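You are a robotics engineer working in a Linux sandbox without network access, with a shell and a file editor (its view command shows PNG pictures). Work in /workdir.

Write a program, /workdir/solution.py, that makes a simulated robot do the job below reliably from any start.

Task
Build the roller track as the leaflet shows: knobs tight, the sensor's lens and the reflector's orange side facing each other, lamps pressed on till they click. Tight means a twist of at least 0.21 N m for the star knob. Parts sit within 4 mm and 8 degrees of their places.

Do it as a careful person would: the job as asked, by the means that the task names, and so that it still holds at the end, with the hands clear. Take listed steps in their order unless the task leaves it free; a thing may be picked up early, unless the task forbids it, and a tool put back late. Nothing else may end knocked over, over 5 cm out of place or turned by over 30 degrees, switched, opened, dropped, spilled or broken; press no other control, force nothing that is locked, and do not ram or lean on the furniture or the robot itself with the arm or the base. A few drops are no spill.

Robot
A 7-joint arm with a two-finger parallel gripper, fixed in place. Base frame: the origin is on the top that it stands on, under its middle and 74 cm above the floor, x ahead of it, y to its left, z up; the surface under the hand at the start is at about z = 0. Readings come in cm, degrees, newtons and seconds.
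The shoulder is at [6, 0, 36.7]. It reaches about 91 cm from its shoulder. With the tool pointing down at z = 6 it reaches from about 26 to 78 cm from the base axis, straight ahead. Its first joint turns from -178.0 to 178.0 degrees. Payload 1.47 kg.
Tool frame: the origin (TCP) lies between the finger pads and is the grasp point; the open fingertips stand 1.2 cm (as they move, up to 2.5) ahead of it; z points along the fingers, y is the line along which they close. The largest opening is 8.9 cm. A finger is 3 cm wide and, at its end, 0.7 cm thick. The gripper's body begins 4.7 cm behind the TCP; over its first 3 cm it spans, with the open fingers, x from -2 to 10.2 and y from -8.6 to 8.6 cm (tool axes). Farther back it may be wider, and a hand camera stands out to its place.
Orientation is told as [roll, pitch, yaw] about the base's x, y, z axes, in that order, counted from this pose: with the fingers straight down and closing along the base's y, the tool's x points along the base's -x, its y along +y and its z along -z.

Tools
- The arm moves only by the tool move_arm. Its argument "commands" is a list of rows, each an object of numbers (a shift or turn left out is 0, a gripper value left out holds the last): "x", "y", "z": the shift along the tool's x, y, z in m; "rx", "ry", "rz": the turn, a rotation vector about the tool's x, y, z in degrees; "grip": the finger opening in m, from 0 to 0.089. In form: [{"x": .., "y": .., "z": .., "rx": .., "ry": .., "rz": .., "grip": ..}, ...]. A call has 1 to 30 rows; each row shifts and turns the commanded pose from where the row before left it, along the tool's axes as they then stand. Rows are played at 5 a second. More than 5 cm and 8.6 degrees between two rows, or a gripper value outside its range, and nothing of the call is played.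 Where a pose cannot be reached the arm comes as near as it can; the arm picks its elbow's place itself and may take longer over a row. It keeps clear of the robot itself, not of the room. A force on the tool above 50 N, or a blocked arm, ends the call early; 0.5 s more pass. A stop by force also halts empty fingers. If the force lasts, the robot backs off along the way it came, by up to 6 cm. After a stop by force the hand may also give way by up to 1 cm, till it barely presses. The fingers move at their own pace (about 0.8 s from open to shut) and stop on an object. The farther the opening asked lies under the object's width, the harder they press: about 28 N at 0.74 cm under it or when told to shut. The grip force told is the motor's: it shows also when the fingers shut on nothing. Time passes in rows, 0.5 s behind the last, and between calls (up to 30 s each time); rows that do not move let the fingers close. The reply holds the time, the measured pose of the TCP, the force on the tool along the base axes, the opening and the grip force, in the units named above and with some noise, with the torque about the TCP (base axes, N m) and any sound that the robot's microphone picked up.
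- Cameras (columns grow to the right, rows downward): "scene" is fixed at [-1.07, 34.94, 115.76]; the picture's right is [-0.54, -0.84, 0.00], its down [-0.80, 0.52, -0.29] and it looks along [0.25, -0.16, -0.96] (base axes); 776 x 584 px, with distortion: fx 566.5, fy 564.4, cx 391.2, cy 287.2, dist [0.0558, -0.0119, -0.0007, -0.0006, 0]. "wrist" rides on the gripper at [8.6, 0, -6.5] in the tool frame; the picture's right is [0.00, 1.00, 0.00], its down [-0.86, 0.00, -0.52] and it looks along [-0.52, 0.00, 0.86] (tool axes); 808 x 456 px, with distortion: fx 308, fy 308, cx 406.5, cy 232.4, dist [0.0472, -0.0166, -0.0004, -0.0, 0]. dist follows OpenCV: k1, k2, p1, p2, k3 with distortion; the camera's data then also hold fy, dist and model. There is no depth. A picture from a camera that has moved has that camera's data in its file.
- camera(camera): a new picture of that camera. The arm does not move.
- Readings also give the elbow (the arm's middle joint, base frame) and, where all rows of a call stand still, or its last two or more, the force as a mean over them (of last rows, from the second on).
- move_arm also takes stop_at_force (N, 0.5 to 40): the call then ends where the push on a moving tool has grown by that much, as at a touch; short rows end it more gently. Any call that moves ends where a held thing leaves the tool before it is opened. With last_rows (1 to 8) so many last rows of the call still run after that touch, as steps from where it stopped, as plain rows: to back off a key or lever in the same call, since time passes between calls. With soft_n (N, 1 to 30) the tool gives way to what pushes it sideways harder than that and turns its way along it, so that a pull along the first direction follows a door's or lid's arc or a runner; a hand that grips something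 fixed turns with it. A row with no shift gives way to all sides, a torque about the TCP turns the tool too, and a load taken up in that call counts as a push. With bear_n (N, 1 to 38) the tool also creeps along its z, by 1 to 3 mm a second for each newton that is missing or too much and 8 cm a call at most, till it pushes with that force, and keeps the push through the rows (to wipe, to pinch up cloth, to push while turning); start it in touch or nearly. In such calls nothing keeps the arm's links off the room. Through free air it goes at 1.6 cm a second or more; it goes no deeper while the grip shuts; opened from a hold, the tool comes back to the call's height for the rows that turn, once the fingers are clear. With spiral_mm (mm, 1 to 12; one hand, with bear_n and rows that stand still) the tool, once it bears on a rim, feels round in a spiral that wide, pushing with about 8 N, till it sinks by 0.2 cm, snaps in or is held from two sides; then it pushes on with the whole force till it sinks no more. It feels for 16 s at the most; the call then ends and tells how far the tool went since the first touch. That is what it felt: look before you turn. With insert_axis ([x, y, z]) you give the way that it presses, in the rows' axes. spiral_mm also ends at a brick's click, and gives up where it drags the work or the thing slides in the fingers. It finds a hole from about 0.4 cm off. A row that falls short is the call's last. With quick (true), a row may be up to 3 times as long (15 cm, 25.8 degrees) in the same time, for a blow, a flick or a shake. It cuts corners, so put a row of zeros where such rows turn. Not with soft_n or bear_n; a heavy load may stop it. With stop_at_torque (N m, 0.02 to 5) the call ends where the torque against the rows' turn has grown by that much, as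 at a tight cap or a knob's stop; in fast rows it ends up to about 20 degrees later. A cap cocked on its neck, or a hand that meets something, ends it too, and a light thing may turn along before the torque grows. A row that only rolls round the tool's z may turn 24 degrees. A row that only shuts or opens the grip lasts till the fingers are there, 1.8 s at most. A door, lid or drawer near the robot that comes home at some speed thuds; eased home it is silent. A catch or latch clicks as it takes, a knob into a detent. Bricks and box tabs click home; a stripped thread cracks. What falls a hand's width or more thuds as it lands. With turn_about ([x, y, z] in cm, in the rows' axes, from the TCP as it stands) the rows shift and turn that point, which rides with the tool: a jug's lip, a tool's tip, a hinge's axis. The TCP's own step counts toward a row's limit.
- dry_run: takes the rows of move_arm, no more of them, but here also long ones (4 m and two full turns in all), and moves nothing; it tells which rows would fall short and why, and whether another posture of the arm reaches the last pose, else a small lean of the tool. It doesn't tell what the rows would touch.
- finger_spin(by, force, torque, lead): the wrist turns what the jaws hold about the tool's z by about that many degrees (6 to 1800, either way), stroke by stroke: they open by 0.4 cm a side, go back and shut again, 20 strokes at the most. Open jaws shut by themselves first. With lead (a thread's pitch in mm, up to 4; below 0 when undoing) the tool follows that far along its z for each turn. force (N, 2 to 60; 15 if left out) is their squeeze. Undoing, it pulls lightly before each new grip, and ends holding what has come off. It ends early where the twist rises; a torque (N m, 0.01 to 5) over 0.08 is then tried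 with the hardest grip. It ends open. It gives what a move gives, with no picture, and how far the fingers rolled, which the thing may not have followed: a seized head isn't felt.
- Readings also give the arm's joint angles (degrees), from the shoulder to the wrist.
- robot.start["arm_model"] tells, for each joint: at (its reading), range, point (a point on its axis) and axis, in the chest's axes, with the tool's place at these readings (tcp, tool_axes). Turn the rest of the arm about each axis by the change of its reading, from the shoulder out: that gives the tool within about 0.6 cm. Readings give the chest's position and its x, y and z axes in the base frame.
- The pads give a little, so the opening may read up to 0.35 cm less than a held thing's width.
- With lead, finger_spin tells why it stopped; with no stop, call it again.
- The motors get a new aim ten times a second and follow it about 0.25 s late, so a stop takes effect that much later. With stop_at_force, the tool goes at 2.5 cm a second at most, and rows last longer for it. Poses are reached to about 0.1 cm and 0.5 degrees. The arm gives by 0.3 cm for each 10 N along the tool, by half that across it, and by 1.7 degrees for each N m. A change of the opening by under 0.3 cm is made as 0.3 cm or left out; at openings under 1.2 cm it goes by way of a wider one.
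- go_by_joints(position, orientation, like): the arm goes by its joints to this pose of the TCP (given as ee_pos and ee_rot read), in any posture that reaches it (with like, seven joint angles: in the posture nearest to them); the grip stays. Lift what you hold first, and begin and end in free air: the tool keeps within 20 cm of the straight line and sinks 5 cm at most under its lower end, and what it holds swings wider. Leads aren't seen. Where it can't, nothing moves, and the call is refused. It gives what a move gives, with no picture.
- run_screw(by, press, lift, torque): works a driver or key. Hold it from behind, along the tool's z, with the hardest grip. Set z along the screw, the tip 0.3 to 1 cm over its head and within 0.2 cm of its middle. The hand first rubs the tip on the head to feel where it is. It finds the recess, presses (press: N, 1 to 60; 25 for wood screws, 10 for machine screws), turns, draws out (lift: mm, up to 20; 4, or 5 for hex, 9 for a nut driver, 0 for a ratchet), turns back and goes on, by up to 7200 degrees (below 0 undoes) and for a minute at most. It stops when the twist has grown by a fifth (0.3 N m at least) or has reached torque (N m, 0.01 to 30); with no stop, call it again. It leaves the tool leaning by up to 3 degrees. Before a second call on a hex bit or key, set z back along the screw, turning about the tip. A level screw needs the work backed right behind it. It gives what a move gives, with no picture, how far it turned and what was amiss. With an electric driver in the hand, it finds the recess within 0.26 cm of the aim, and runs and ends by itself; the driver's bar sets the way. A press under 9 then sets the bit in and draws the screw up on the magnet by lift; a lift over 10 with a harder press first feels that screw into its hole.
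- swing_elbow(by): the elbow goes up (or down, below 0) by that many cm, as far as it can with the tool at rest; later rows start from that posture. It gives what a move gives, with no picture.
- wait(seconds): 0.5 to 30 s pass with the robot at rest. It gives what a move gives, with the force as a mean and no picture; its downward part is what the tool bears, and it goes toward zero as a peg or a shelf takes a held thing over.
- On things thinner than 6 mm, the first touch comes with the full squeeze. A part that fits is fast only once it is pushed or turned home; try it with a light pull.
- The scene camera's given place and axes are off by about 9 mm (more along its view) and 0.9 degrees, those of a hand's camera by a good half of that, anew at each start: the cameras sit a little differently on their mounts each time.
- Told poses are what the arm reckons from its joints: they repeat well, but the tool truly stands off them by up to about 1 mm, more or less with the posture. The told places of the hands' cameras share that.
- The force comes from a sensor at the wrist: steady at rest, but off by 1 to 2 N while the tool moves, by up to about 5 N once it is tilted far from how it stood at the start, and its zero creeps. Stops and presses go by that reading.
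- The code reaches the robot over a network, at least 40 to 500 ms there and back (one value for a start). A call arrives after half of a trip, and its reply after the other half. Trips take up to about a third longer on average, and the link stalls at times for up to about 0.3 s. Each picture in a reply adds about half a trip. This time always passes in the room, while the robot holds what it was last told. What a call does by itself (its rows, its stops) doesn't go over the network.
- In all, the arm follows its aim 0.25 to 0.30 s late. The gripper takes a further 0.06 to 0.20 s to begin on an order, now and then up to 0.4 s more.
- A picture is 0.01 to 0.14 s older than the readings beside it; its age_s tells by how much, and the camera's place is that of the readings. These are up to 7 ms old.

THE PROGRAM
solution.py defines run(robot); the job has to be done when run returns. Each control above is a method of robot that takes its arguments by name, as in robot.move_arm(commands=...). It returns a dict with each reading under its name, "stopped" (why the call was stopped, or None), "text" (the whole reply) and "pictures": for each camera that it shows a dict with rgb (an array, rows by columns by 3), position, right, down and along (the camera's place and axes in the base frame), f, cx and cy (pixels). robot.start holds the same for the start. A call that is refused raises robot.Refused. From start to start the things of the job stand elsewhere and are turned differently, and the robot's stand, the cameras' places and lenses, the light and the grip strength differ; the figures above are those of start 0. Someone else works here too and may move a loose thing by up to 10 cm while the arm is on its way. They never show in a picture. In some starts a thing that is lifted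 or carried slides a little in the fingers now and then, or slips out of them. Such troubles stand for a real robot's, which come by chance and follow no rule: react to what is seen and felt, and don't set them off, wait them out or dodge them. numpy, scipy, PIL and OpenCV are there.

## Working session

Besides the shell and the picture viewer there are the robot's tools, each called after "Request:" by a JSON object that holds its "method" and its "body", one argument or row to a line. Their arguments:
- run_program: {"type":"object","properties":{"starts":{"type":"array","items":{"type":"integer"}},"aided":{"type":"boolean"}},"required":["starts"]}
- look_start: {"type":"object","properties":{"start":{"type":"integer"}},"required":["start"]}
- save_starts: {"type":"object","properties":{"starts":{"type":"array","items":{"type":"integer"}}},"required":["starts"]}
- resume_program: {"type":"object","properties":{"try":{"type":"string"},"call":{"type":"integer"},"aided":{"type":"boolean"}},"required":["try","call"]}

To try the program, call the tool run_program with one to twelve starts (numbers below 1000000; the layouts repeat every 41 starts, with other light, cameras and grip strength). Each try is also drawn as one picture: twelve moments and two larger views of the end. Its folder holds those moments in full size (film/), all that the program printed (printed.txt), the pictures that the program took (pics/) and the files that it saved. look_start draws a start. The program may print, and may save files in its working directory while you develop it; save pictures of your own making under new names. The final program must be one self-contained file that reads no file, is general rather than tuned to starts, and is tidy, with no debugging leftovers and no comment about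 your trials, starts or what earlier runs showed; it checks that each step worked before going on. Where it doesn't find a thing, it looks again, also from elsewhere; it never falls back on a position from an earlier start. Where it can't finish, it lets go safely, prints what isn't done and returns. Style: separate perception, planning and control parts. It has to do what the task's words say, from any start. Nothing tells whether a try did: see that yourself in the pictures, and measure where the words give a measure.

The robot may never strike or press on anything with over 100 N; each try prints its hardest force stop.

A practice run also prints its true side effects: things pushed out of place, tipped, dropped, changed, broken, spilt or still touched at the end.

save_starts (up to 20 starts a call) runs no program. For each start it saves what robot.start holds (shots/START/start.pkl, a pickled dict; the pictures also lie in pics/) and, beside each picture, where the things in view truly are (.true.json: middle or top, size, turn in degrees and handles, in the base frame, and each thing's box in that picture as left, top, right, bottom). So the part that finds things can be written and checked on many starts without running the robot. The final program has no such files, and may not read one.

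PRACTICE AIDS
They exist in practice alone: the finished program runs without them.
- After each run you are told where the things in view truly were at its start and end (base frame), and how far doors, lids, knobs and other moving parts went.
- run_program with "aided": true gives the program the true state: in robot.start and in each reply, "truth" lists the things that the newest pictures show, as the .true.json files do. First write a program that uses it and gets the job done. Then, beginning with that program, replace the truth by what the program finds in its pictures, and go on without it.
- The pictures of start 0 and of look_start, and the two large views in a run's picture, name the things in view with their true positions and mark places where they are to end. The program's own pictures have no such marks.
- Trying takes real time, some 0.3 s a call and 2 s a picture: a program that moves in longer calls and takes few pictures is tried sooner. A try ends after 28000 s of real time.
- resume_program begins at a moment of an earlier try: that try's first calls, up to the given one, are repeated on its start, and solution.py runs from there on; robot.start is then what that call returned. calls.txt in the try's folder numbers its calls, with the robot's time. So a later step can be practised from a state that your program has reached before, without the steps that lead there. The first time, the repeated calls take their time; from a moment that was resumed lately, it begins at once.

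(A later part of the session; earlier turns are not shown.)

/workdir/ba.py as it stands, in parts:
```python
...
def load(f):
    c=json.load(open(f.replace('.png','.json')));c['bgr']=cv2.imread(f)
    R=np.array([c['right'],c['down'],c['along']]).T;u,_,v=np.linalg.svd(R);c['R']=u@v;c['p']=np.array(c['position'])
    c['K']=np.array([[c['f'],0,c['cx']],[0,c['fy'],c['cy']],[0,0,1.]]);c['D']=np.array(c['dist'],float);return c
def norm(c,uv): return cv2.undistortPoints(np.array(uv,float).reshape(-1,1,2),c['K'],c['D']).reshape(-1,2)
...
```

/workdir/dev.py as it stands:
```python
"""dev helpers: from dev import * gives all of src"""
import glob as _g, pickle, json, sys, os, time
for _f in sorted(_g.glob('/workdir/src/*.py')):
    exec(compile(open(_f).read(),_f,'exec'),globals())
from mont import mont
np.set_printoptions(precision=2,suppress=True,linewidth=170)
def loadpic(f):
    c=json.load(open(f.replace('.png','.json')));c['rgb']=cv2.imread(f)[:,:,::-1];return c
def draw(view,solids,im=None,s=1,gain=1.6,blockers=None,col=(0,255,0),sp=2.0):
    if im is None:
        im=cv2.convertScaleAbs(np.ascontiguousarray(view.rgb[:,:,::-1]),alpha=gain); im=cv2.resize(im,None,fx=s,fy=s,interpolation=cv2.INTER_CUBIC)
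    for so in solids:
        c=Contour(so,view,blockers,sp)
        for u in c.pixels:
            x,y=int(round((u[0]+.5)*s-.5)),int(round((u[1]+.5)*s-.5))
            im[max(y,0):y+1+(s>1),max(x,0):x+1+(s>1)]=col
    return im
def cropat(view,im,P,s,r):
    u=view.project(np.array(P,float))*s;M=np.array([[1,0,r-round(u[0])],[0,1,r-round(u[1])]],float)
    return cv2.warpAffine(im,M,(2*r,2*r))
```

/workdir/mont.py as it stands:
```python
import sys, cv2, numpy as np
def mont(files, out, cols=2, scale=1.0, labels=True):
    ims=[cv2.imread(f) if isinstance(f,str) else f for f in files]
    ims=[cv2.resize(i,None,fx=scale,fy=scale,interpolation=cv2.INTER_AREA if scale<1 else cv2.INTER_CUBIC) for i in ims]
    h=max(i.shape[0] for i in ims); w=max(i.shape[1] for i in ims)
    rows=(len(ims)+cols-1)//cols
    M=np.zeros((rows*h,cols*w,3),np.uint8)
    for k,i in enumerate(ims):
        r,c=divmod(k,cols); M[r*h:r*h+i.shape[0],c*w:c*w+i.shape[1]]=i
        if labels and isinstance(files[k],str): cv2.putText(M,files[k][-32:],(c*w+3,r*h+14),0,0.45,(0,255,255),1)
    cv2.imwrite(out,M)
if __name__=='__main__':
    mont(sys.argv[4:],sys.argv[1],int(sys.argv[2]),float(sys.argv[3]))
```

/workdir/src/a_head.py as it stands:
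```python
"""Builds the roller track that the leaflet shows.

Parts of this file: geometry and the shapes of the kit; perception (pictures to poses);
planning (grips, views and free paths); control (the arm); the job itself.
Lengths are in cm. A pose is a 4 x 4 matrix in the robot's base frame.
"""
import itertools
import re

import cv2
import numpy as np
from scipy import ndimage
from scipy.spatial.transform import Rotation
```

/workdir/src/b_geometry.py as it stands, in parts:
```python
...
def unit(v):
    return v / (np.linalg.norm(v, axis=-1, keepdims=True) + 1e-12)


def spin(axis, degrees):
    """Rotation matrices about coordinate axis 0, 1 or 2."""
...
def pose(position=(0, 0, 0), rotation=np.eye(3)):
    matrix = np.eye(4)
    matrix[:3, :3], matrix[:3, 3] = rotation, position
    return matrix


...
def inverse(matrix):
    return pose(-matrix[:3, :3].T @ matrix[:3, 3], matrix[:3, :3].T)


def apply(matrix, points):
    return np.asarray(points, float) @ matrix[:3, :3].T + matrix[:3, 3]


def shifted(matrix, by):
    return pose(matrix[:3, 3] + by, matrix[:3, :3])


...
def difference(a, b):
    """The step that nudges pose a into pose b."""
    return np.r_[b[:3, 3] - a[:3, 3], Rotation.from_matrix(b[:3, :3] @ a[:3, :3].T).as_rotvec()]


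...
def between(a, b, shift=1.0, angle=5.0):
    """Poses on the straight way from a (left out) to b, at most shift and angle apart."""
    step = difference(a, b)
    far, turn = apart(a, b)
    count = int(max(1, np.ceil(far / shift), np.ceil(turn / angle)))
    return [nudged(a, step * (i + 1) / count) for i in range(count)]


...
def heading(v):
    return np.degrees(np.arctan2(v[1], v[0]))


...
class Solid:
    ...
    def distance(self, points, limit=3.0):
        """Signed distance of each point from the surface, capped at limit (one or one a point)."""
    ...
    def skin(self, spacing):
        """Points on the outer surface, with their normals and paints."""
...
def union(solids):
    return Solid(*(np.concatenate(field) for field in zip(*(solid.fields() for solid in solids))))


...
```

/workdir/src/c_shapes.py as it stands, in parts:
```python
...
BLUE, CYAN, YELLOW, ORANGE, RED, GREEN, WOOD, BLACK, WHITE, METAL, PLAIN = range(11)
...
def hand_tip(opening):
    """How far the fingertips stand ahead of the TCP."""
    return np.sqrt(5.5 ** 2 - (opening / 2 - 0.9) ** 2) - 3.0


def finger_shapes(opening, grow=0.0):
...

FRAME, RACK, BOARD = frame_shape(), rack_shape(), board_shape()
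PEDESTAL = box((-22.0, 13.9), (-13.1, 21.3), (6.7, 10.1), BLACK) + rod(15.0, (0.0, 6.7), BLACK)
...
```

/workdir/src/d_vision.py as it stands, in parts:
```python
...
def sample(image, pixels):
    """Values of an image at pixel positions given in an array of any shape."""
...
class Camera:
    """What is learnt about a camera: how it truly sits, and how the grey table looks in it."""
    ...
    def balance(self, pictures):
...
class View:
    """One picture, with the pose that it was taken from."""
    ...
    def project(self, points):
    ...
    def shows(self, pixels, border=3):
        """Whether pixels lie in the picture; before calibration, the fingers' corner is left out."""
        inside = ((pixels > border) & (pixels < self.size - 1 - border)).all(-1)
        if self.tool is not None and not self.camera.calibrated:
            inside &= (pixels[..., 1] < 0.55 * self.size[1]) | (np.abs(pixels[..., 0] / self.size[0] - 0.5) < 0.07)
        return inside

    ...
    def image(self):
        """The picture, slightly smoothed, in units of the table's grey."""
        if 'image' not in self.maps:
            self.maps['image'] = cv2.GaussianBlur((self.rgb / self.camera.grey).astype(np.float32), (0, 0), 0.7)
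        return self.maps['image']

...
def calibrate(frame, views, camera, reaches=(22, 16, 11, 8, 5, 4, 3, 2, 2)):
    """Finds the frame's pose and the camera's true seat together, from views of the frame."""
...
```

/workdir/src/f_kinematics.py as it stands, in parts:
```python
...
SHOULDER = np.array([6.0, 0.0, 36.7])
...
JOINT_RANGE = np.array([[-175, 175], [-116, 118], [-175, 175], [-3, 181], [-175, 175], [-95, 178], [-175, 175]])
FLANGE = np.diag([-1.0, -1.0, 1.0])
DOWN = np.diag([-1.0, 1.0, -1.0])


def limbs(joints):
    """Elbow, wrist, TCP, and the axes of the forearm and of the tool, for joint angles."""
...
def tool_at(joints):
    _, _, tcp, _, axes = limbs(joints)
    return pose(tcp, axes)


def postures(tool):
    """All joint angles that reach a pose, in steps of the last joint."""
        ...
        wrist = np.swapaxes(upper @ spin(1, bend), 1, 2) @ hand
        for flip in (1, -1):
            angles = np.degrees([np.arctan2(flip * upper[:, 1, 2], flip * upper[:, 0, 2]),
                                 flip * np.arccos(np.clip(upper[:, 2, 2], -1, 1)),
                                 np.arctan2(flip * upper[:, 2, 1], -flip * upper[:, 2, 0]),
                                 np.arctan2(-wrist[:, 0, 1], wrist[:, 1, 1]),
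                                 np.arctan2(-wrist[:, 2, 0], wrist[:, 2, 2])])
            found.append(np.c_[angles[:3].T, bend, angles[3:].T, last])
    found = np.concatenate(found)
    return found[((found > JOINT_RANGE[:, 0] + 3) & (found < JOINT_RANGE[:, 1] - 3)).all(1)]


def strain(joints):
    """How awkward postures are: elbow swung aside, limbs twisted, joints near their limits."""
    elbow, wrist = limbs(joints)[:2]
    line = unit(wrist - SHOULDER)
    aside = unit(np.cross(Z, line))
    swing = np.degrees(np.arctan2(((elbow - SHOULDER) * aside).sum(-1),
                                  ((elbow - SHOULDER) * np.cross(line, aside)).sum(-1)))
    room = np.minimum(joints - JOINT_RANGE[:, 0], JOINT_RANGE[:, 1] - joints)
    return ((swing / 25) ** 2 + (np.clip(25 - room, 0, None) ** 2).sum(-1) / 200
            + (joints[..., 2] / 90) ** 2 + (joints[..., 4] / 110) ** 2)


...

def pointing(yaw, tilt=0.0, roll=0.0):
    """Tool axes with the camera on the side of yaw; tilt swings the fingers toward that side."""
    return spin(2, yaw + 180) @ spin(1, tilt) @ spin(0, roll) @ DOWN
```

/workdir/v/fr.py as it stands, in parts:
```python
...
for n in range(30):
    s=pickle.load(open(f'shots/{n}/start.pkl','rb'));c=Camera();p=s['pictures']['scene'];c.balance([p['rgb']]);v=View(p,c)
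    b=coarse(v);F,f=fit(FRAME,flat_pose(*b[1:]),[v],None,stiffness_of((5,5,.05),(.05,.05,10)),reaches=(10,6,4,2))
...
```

View /workdir/v/m.png

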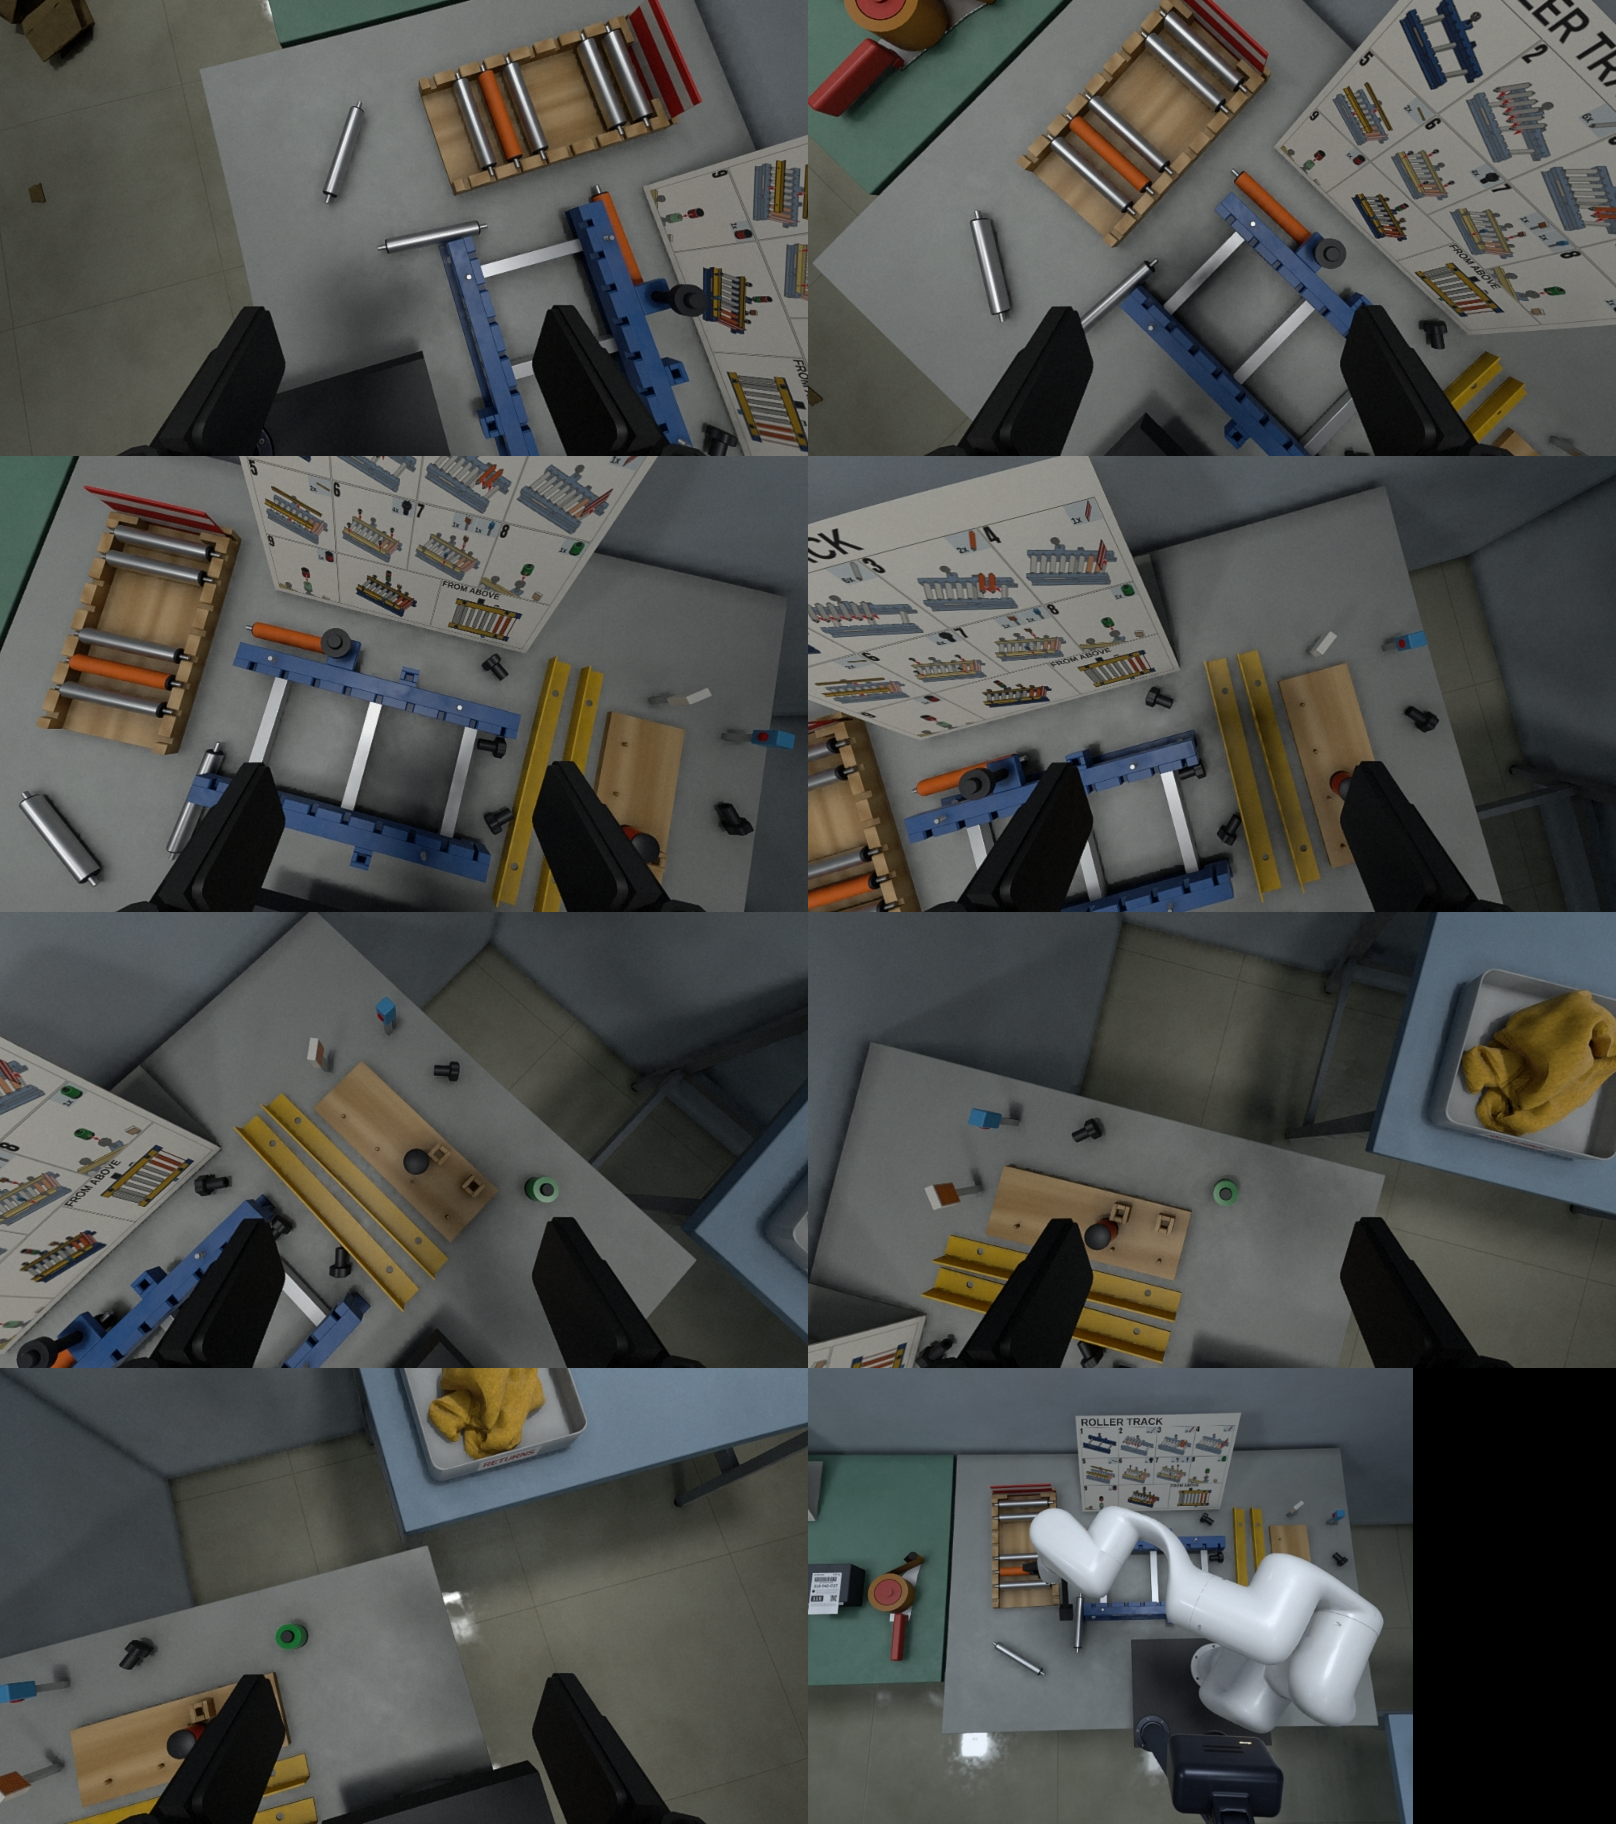

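```bash
cd /workdir && cat >> dev.py <<'E'
def loadsurvey(f):
    s=pickle.load(open(f,'rb'));cam=Camera();views=[]
    for v in s['views']:
        p=dict(v['pic']);p['rgb']=cv2.imdecode(np.frombuffer(p['rgb'],np.uint8),1)
        w=View(p,cam,opening=v['opening']);w.tool=w.told@inverse(s['seat']);w.tag=v['tag'];views.append(w)
    cam.balance([w.rgb for w in views]);return cam,views
def ortho(views,F,z=0,xr=(-50,50),yr=(-75,75),res=.2):
    xs=np.arange(xr[1],xr[0],-res);ys=np.arange(yr[1],yr[0],-res)
    P=apply(F,np.stack(np.meshgrid(xs,ys,[z],indexing='ij'),-1)[:,:,0]);acc=np.zeros(P.shape);best=np.full(P.shape[:2],1e9)
    for v in views:
        u=v.project(P);d=np.linalg.norm(P-v.eye,axis=-1);ok=v.shows(u)&((u[...,1]<290)|(abs(u[...,0]-404)<110));d[~ok]=1e9
        m=d<best;acc[m]=sample(v.image(),u)[m];best=np.minimum(best,d)
    return np.ascontiguousarray(np.clip(acc[:,:,::-1]*140,0,255).astype(np.uint8))
E
cat > v/t.py <<'E'
from dev import *
fr=pickle.load(open('v/frames.pkl','rb'));ims=[]
for n in (4,5,6,12,19,22):
    cam,views=loadsurvey(f'runs/008_start{n}/survey.pkl')
    F,f=calibrate(fr[n],views,cam);print(n,F[:3,3],heading(F[:3,0]),f,difference(np.eye(4),cam.mount)*[1,1,1,57,57,57])
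    im=ortho(views,F)
    for x in range(-40,41,20): cv2.line(im,(0,(50-x)*5),(750,(50-x)*5),(0,255,255),1)
    for y in range(-60,61,20): cv2.line(im,((75-y)*5,0),((75-y)*5,500),(0,255,255),1)
    ims.append(im)
mont(ims,'v/m.png',2,1)
E
time ./py v/t.py
```

```text
4 [ 28.07 -18.03  -0.  ] -45.02095592031799 0.8653473641262189 [ 0.03  0.29 -0.18  0.12  0.54  0.19]
5 [32.51 13.98  0.  ] -0.05202299518491941 0.8661750309204546 [-0.35 -0.2   0.43  0.09 -0.21  0.08]
6 [32.42 14.14  0.  ] 0.2598846608740091 0.8726248548263608 [-0.08  0.01  0.23  0.37 -0.09  0.25]
12 [32.36  7.75  0.  ] -0.07266658161193762 0.819975877718827 [-0.12 -0.06 -0.01  0.33  0.3  -0.24]
19 [32.42  8.95 -0.01] -0.09251728416687684 0.8516449627139635 [-0.32  0.17 -1.17 -0.66  0.34  0.18]
22 [32.44  4.09 -0.  ] 0.1716573150187093 0.8711151573377361 [ 0.01 -0.04  0.12 -0.12 -0.03 -0.45]
real	0m5.780s
user	0m5.551s
sys	0m0.240s
```

View /workdir/v/m.png

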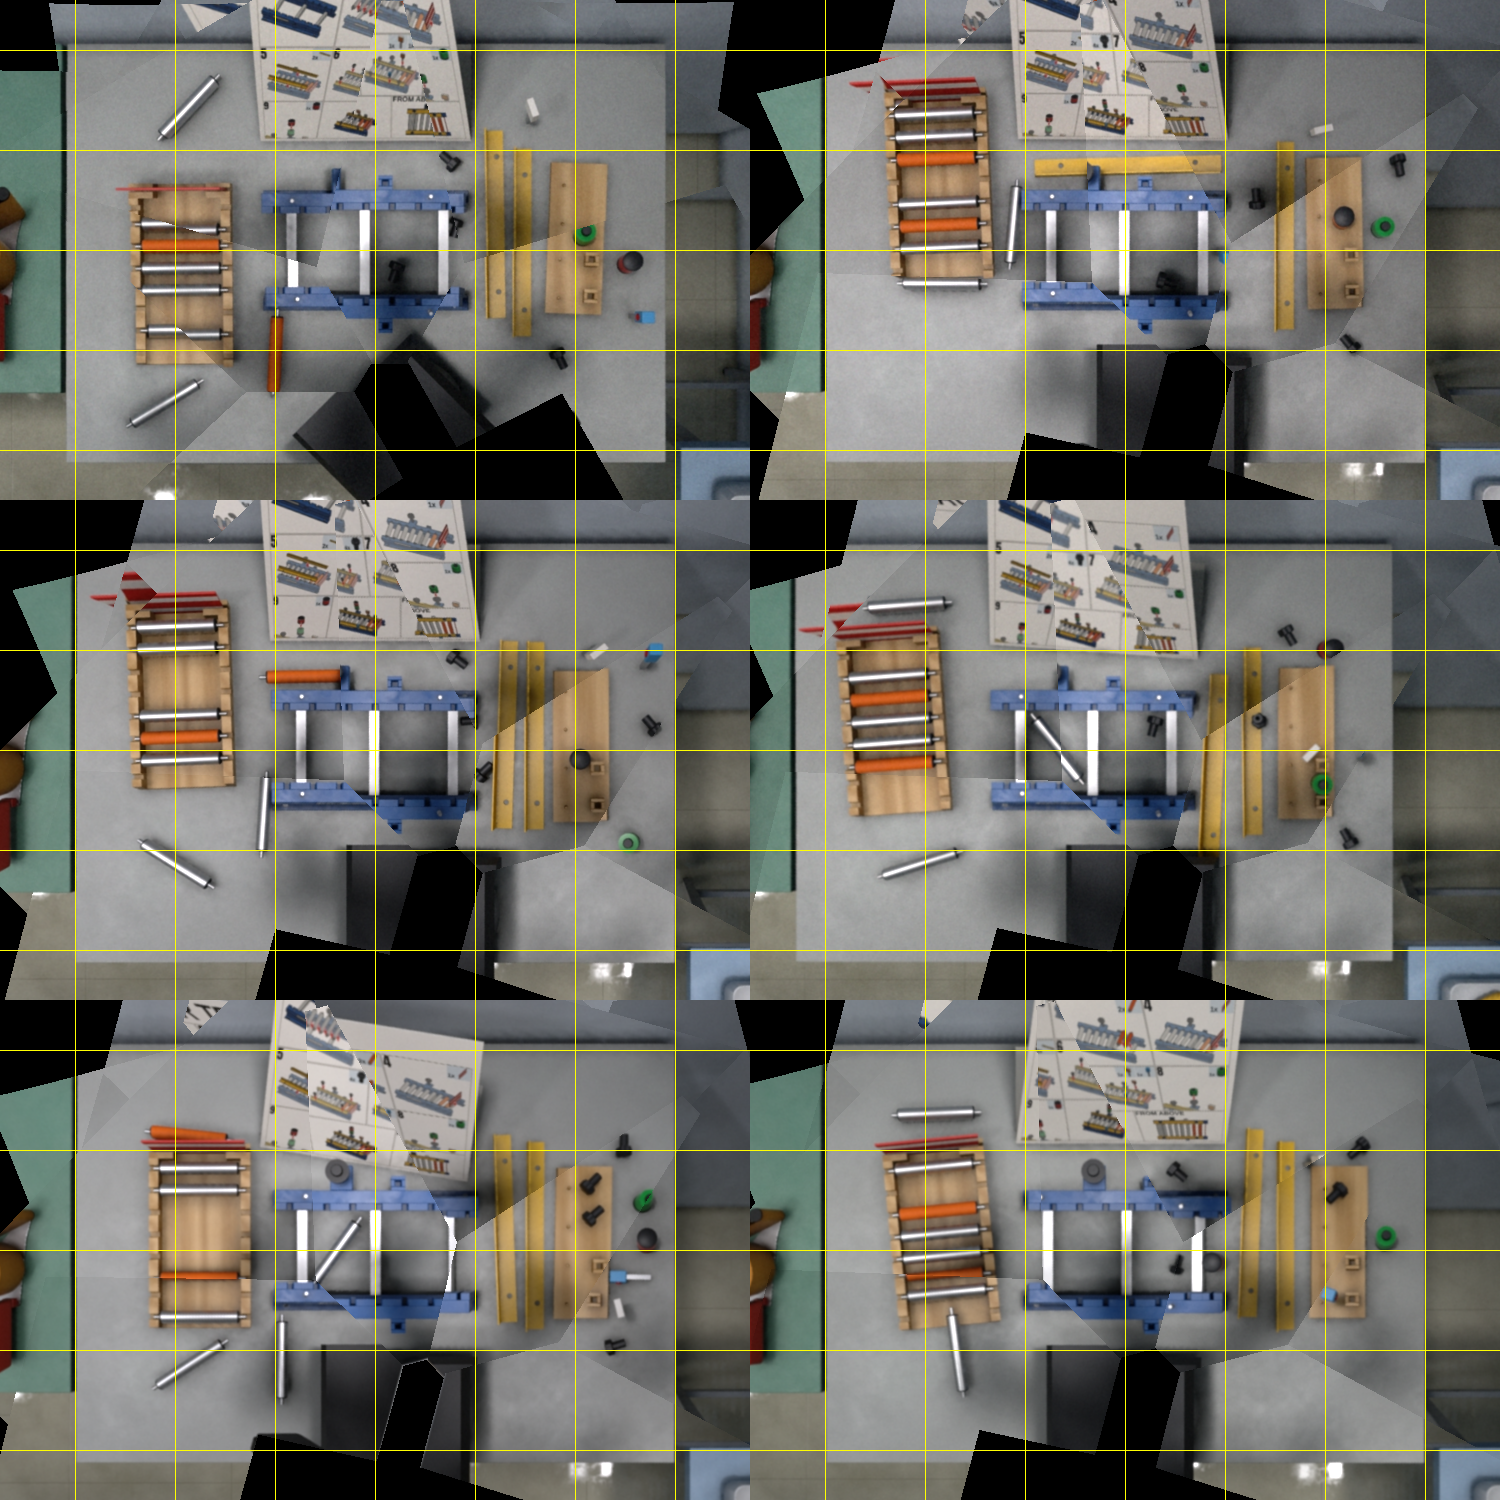

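```bash
cd /workdir && python3 - <<'E'
s=open('src/f_kinematics.py').read()
i=s.index('def strain(');j=s.index('def pointing(')
s=s[:i]+'''def to_segment(points, a, b):
    along = np.clip(((points - a) * (b - a)).sum(-1) / ((b - a) ** 2).sum(-1), 0, 1)
    return np.linalg.norm(points - a - along[..., None] * (b - a), axis=-1)


def carried(joints, points):
    """Where points given in the tool's axes are, in each posture."""
    _, _, tcp, _, axes = limbs(joints)
    return tcp[..., None, :] + points @ np.swapaxes(axes, -1, -2)


def trunk_gap(joints, points=HAND_BALLS[:, :3], radii=HAND_BALLS[:, 3]):
    """How far balls that ride on the tool stay from the arm's column, shoulder and upper arm."""
    ends = (SHOULDER * (1, 1, 0), SHOULDER + 7.5 * spin(2, joints[..., 0])[..., None, :, 1], limbs(joints)[0][..., None, :])
    centres = carried(joints, points)
    return np.min([(to_segment(centres, SHOULDER, end) - radii).min(-1) for end in ends], 0) - 5.4


def joint_room(joints):
    return np.minimum(joints - JOINT_RANGE[:, 0], JOINT_RANGE[:, 1] - joints)


def possible(joints):
    return (joint_room(joints).min(-1) > 2.5) & (trunk_gap(joints) > 1.8)


def strain(joints):
    """How awkward postures are: elbow aside or behind, limbs twisted, joints near their limits, hand near the trunk."""
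    elbow, wrist = limbs(joints)[:2]
    line = unit(wrist - SHOULDER)
    aside = unit(np.cross(Z, line))
    swing = np.degrees(np.arctan2(((elbow - SHOULDER) * aside).sum(-1),
                                  ((elbow - SHOULDER) * np.cross(line, aside)).sum(-1)))
    return ((swing / 25) ** 2 + (np.clip(25 - joint_room(joints), 0, None) ** 2).sum(-1) / 200
            + (joints[..., 2] / 90) ** 2 + (joints[..., 4] / 110) ** 2 + np.clip(-elbow[..., 0] / 8, 0, None) ** 2
            + np.clip(2.5 - trunk_gap(joints) / 2.5, 0, None) ** 2)


def posture(tool, near=None):
    """The easiest posture for a pose (close to near, if given) and its strain; None if there is none."""
    options = postures(tool)
    options = options[possible(options)]
    if not len(options):
        return None, np.inf
    effort = strain(options)
    best = np.argmin(effort + (0 if near is None else ((options - near) ** 2).sum(1) / 60 ** 2))
    return options[best], effort[best]


def slide(joints, path):
    """The postures that the arm passes when rows lead it along poses; None if it would fall short."""
    passed = [joints]
    for before, after in zip([tool_at(joints)] + path, path):
        for tool in between(before, after, 1.5, 5.0):
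            for _ in range(2):
                _, _, tcp, _, axes = limbs(joints + np.r_[np.zeros((1, 7)), 0.1 * np.eye(7)])
                turn = np.r_[axes[1:], tool[None, :3, :3]] @ axes[0].T
                steps = np.c_[np.r_[tcp[1:], tool[None, :3, 3]] - tcp[0],
                              10 * (turn[:, (2, 0, 1), (1, 2, 0)] - turn[:, (1, 2, 0), (2, 0, 1)])]
                slopes = steps[:7].T * 10
                joints = joints + slopes.T @ np.linalg.solve(slopes @ slopes.T + 1e-4 * np.eye(6), steps[7])
            if np.linalg.norm(steps[7]) > 0.3:
                return None
            passed.append(joints)
    passed = np.array(passed)
    return passed if possible(passed[1:]).all() else None


'''+s[j:]
s=s.replace('''DOWN = np.diag([-1.0, 1.0, -1.0])
''','''DOWN = np.diag([-1.0, 1.0, -1.0])
HAND_BALLS = np.array([[0, 0, 0, 3], [0, -3.5, -7, 3.5], [0, 3.5, -7, 3.5], [0, 0, -13, 5], [0, 0, -19, 4],
                       [0, 0, -25, 4], [9, 0, -8.3, 2.6]])
''')
s=s.replace("return found[((found > JOINT_RANGE[:, 0] + 3) & (found < JOINT_RANGE[:, 1] - 3)).all(1)]","return found[joint_room(found).min(1) > 3]")
s=s.replace("    found = np.concatenate(found)\n","    found = np.concatenate(found)\n")
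open('src/f_kinematics.py','w').write(s)
s=open('src/c_shapes.py').read()
s=s.replace('''FRAME, RACK, BOARD =''','''PALM = union([box((-2.0, 2.8), (-5.2, 5.2), (-7.7, -4.7), BLACK), box((-3.75, 3.75), (-5.2, 5.2), (-16.0, -7.7), WHITE),
              box((-5.8, -3.3), (-2.5, 2.5), (-12.0, -8.0), BLACK), box((7.2, 10.9), (-1.4, 1.4), (-10.0, -6.3), BLACK),
              box((3.75, 9.0), (-1.4, 1.4), (-16.0, -9.0), BLACK), box((-1.5, 1.5), (-6.5, -3.8), (-18.0, -15.0), BLACK),
              rod(4.0, (-25.0, -16.0), WHITE)])
FRAME, RACK, BOARD =''')
open('src/c_shapes.py','w').write(s)
E
cat > src/g_routes.py <<'E'


# ======================================================================================
# Planning: free room, and routes through it
# ======================================================================================

PALM_SKIN = PALM.skin(1.6)[0]
NO_POINTS = np.zeros((0, 3))


@functools.lru_cache(maxsize=None)
def finger_skin(opening, spacing):
    fingers = finger_shapes(opening)
    pads = np.abs(fingers.centre[:, 2] - hand_tip(opening)) < 3
    return np.r_[fingers[pads].skin(spacing)[0], fingers[~pads].skin(2 * spacing)[0]]


def along(path, shift=0.8):
    """All poses on the straight ways from each pose of a path to the next."""
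    return path[:1] + [step for before, after in zip(path, path[1:]) for step in between(before, after, shift)]


class Room:
    """The free room between the table and the obstacles on it."""

    def __init__(self, obstacles):
        self.obstacles = obstacles

    def gaps(self, points, limit=2.0):
        return np.minimum(self.obstacles.distance(points, limit), points[..., 2])

    def swept(self, poses, points, limit=2.0):
        """For each pose, the least gap left by points that ride on it."""
        poses = np.array(poses)
        return self.gaps(poses[:, None, :3, 3] + points @ np.swapaxes(poses[:, :3, :3], 1, 2), limit).min(1)

    def hand_gap(self, poses, opening):
        """The least gap of the fingers; the palm has to keep farther off."""
        gap = self.swept(poses, finger_skin(round(opening, 1), 0.5), 1.0).min()
        return gap if gap < 0 else min(gap, self.swept(poses[::2] + poses[-1:], PALM_SKIN).min() - 0.7)

    def limb_gaps(self, joints):
        elbow, wrist = limbs(joints)[:2]
        balls = [wrist + share * (elbow - wrist) for share in np.linspace(0, 1, 6)] + [carried(joints, -25 * Z[None])[:, 0]]
        return self.gaps(np.stack(balls, 1), 12.0).min(1) - 6.5

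    def passable(self, corners, opening, load):
        """Whether the arm gets through postures on straight joint lines; near its ends a route may be tighter."""
        joints = np.concatenate([np.linspace(a, b, int(np.abs(b - a).max() / 2.5) + 2) for a, b in zip(corners, corners[1:])])
        own = np.minimum(trunk_gap(joints), trunk_gap(joints, load, 1.0) if len(load) else np.inf)
        if own.min() < min(2.5, own[0] - 0.3, own[-1] - 0.3):
            return False
        points = carried(joints, np.r_[finger_skin(round(opening, 1), 1.2), PALM_SKIN[::3], load])
        gaps = np.minimum(self.gaps(points, 3.0).min(1), self.limb_gaps(joints))
        needed = np.minimum(2.5, np.min([gaps[end] - 0.4 + 0.25 * np.linalg.norm(points[:, 0] - points[end, 0], axis=1)
                                         for end in (0, -1)], 0))
        return bool((gaps >= needed).all())

    def route(self, start, goal, opening, load=NO_POINTS):
        """Postures that lead from start to goal, as low as is safe; None if none are found."""
        if self.passable([start, goal], opening, load):
            return [goal]
        for height in (12, 18, 25, 32, 39):
            ends = [raised(joints, height) for joints in (start, goal)]
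            middle = raised(np.mean(ends, 0), height, 46)
            for corners in (ends, [ends[0], middle, ends[1]]):
                if self.passable([start, *corners, goal], opening, load):
                    return [*corners, goal]
        chance = np.random.default_rng(0)
        for _ in range(40):
            middle = np.mean(ends, 0) + chance.normal(0, (25, 20, 15, 20, 30, 25, 40))
            if possible(middle) and self.passable([start, ends[0], middle, ends[1], goal], opening, load):
                return [ends[0], middle, ends[1], goal]
        return None


def raised(joints, height, reach=np.inf):
    """A like posture with the tool at least so high and, if need be, drawn in or let out."""
    tool = tool_at(joints)
    out = tool[:3, 3] * (1, 1, 0)
    if tool[2, 3] >= height and np.linalg.norm(out) <= reach:
        return joints
    tool = shifted(tool, Z * max(0, height - tool[2, 3]) - unit(out) * max(0, np.linalg.norm(out) - reach))
    for step in (0, -4, 4, -8, 8, -14):
        found = posture(shifted(tool, unit(out) * step), joints)[0]
        if found is not None and np.abs(found - joints).max() < 100:
            return found
    return joints


def hops(start, corners):
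    """Splits a route so that no hop bends far from the straight line."""
    stops = []
    for a, b in zip([start] + corners, corners):
        for count in range(1, 9):
            line = np.linspace(a, b, 2 * count + 1)
            tcp = limbs(line)[2]
            if np.linalg.norm(tcp[1::2] - (tcp[:-1:2] + tcp[2::2]) / 2, axis=1).max() < 7 and np.abs(b - a).max() < 125 * count:
                break
        if np.abs(b - a).max() > 0.5:
            stops += list(line[2::2])
    return stops


def survey_poses(frame):
    """Poses from which the hand's camera sees the whole table."""
    for azimuth, far in zip((95, 68, 45, 20, -5, -30, -55, -90), itertools.cycle((False, True))):
        yaw = heading(frame[:3, 0]) + azimuth
        yield pose(spin(2, yaw) @ X * (56 if far else 44) + 38 * Z, pointing(yaw, 31 if far else 16))


def calibration_poses(frame):
    """Poses over the frame that differ by a roll of the last joint alone."""
    spot = apply(frame, (4, 0, 25))
    joints = posture(pose(spot, pointing(heading(spot - SHOULDER))))[0]
    return [np.r_[joints[:6], roll] for roll in (-135, -45, 45, 135)]
E
sed -i 's/^import itertools/import functools\nimport itertools/' src/a_head.py
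cat > v/t.py <<'E'
from dev import *
fr=pickle.load(open('v/frames.pkl','rb'))
for n in (0,4,8):
    s=pickle.load(open(f'shots/{n}/start.pkl','rb'));q=np.array(s['joint angles']);F=fr[n]
    room=Room(union([box((-45,45),(-70,70),(0,14),PLAIN).at(F),box((24,60),(-90,90),(0,28),PLAIN).at(F),box((41,60),(-120,120),(0,200),PLAIN).at(F)]))
    t=time.time()
    for g in calibration_poses(F)+[posture(T)[0] for T in survey_poses(F)]:
        r=room.route(q,g,8.9);print(g.round(0),limbs(g)[0].round(0),len(r),len(hops(q,r)));q=g
    print(time.time()-t)
T=pose((22.5,2.2,12),pointing(0));t=time.time();q,e=posture(T);print(q,e,time.time()-t);print(slide(q,[shifted(T,(0,0,8))]),time.time()-t)
print(len(PALM_SKIN),len(finger_skin(3.2,.5)),len(finger_skin(3.2,1.2)))
E
./py v/t.py
```

```text
[  25.  -23.    0.  153.    0.   50. -135.] [ 0. -3. 66.] 1 1
[ 25. -23.   0. 153.   0.  50. -45.] [ 0. -3. 66.] 1 1
[ 25. -23.   0. 153.   0.  50.  45.] [ 0. -3. 66.] 1 1
[ 25. -23.   0. 153.   0.  50. 135.] [ 0. -3. 66.] 1 1
[103. -17.   1. 131.  -3.  51.  10.] [ 7. -4. 66.] 1 2
[ 75.  -7.  -0. 128.  -7.  28.  12.] [ 6.  1. 66.] 1 1
[ 51. -27.   0. 139.  -2.  52.   8.] [ 0. -7. 65.] 1 1
[ 20. -14.   2. 135.  -2.  28.   4.] [ 4. -1. 66.] 1 1
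[ -8. -32.   2. 142.   1.  53.  -2.] [-5.  2. 64.] 1 1
[-31. -13.  -3. 135.   3.  28.  -6.] [ 4.  1. 66.] 1 1
[-65. -25.   1. 138.   4.  52. -10.] [ 3.  7. 65.] 1 1
[-94.  -3.  -3. 124.   7.  29. -12.] [ 5. -4. 66.] 1 1
0.052374839782714844
[ -43.  -24.   -0.  154.   -0.   50. -135.] [ 1.  5. 66.] 1 2
[-43. -24.  -0. 154.  -0.  50. -45.] [ 1.  5. 66.] 1 1
[-43. -24.  -0. 154.  -0.  50.  45.] [ 1.  5. 66.] 1 1
[-43. -24.  -0. 154.  -0.  50. 135.] [ 1.  5. 66.] 1 1
[ 55. -26.   2. 138.  -2.  52.   8.] [ 1. -7. 65.] 1 2
[ 27. -14.  -2. 135.  -4.  28.   6.] [ 4. -1. 66.] 1 1
[ -0. -32.  -0. 142.  -0.  53.   0.] [-5.  0. 64.] 1 1
[-29. -14.   0. 135.   4.  28.  -6.] [ 4.  1. 66.] 1 1
[-56. -26.  -2. 138.   2.  52.  -8.] [ 1.  7. 65.] 1 1
[-80.  -6.  -2. 127.   7.  28. -12.] [ 6. -2. 66.] 1 1
[-109.  -16.    0.  130.    3.   51.  -10.] [ 7.  3. 66.] 1 1
[-138.    5.   -2.  115.    5.   30.   -8.] [ 0. -5. 65.] 1 1
0.07175469398498535
[  35.  -13.    0.  145.    0.   49. -135.] [ 5. -1. 66.] 1 1
[ 35. -13.   0. 145.   0.  49. -45.] [ 5. -1. 66.] 1 1
[ 35. -13.   0. 145.   0.  49.  45.] [ 5. -1. 66.] 1 1
[ 35. -13.   0. 145.   0.  49. 135.] [ 5. -1. 66.] 1 1
[102. -17.   1. 131.  -3.  51.  10.] [ 7. -4. 66.] 1 2
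[ 74.  -7.  -0. 128.  -7.  28.  12.] [ 6.  1. 66.] 1 1
[ 51. -27.   0. 139.  -2.  52.   8.] [ 0. -7. 65.] 1 1
[ 20. -14.   2. 136.  -2.  28.   4.] [ 4. -1. 66.] 1 1
[ -8. -32.   1. 142.   1.  53.  -2.] [-5.  2. 64.] 1 1
[-31. -13.  -3. 134.   3.  28.  -6.] [ 5.  1. 66.] 1 1
[-65. -25.   1. 138.   4.  52. -10.] [ 3.  7. 65.] 1 1
[-94.  -3.  -3. 124.   7.  29. -12.] [ 5. -4. 66.] 1 1
0.042877197265625
[  97.48  -12.16  -77.21  162.74  148.46  -23.11 -130.  ] 3.0093329687916976 0.0018775463104248047
None 0.0027670860290527344
654 954 336
```

```bash
cd /workdir && cat > v/t.py <<'E'
from dev import *
T=pose((22.5,2.2,12),pointing(0));q,e=posture(T)
joints=q
for tool in between(T,shifted(T,(0,0,8)),1.5):
            for _ in range(3):
                _, _, tcp, _, axes = limbs(joints + np.r_[np.zeros((1, 7)), 0.1 * np.eye(7)])
                turn = np.r_[axes[1:], tool[None, :3, :3]] @ axes[0].T
                steps = np.c_[np.r_[tcp[1:], tool[None, :3, 3]] - tcp[0],
                              10 * (turn[:, (2, 0, 1), (1, 2, 0)] - turn[:, (1, 2, 0), (2, 0, 1)])]
                slopes = steps[:7].T * 10
                joints = joints + slopes.T @ np.linalg.solve(slopes @ slopes.T + 1e-4 * np.eye(6), steps[7])
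                print(np.linalg.norm(steps[7]).round(3),end=' ')
            print(joints,trunk_gap(joints))
E
./py v/t.py
```

```text
1.333 0.323 0.006 [  86.43  -14.48  -66.14  162.52  149.44  -26.73 -131.21] 6.245800302408329
1.333 0.351 0.006 [  80.56  -18.03  -59.42  162.45  148.62  -30.78 -129.92] 6.245898427751515
1.333 0.209 0.003 [  77.18  -21.58  -55.09  162.22  148.09  -34.8  -128.86] 6.245982406004993
1.333 0.126 0.001 [  74.95  -24.85  -51.91  161.77  148.03  -38.67 -128.25] 6.246006339196638
1.333 0.083 0.001 [  73.37  -27.81  -49.36  161.15  148.31  -42.36 -127.96] 6.246014143574145
1.333 0.061 0.0 [  72.21  -30.45  -47.19  160.37  148.81  -45.87 -127.88] 6.246017187949308
```

```bash
cd /workdir && python3 - <<'E'
s=open('src/f_kinematics.py').read()
s=s.replace('''            for _ in range(2):
                _, _, tcp''','''            for _ in range(4):
                _, _, tcp''').replace('''            if np.linalg.norm(steps[7]) > 0.3:
                return None
''','''                if np.linalg.norm(steps[7]) < 0.2:
                    break
            else:
                return None
''')
open('src/f_kinematics.py','w').write(s)
E
cat > v/ped.py <<'E'
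from dev import *
ims=[]
for n in range(30):
    s=pickle.load(open(f'shots/{n}/start.pkl','rb'));c=Camera();p=s['pictures']['scene'];c.balance([p['rgb']]);v=View(p,c)
    xs=np.arange(40,-40,-.4);ys=np.arange(45,-45,-.4)
    P=np.stack(np.meshgrid(xs,ys,[10.1],indexing='ij'),-1)[:,:,0];u=v.project(P);im=np.ascontiguousarray(np.clip(sample(v.image(),u)[:,:,::-1]*170,0,255).astype(np.uint8));im[~v.shows(u)]=0
    cv2.rectangle(im,(int((45-21.3)/.4),int((40-13.9)/.4)),(int((45+13.1)/.4),int((40+22)/.4)),(0,255,0),1);cv2.putText(im,f'{n} {v.eye.round(0)[:2]}',(2,12),0,.4,(0,255,255));ims.append(im)
mont(ims,'v/m.png',6,1)
E
./py v/ped.py
```

```text
(no output)
```

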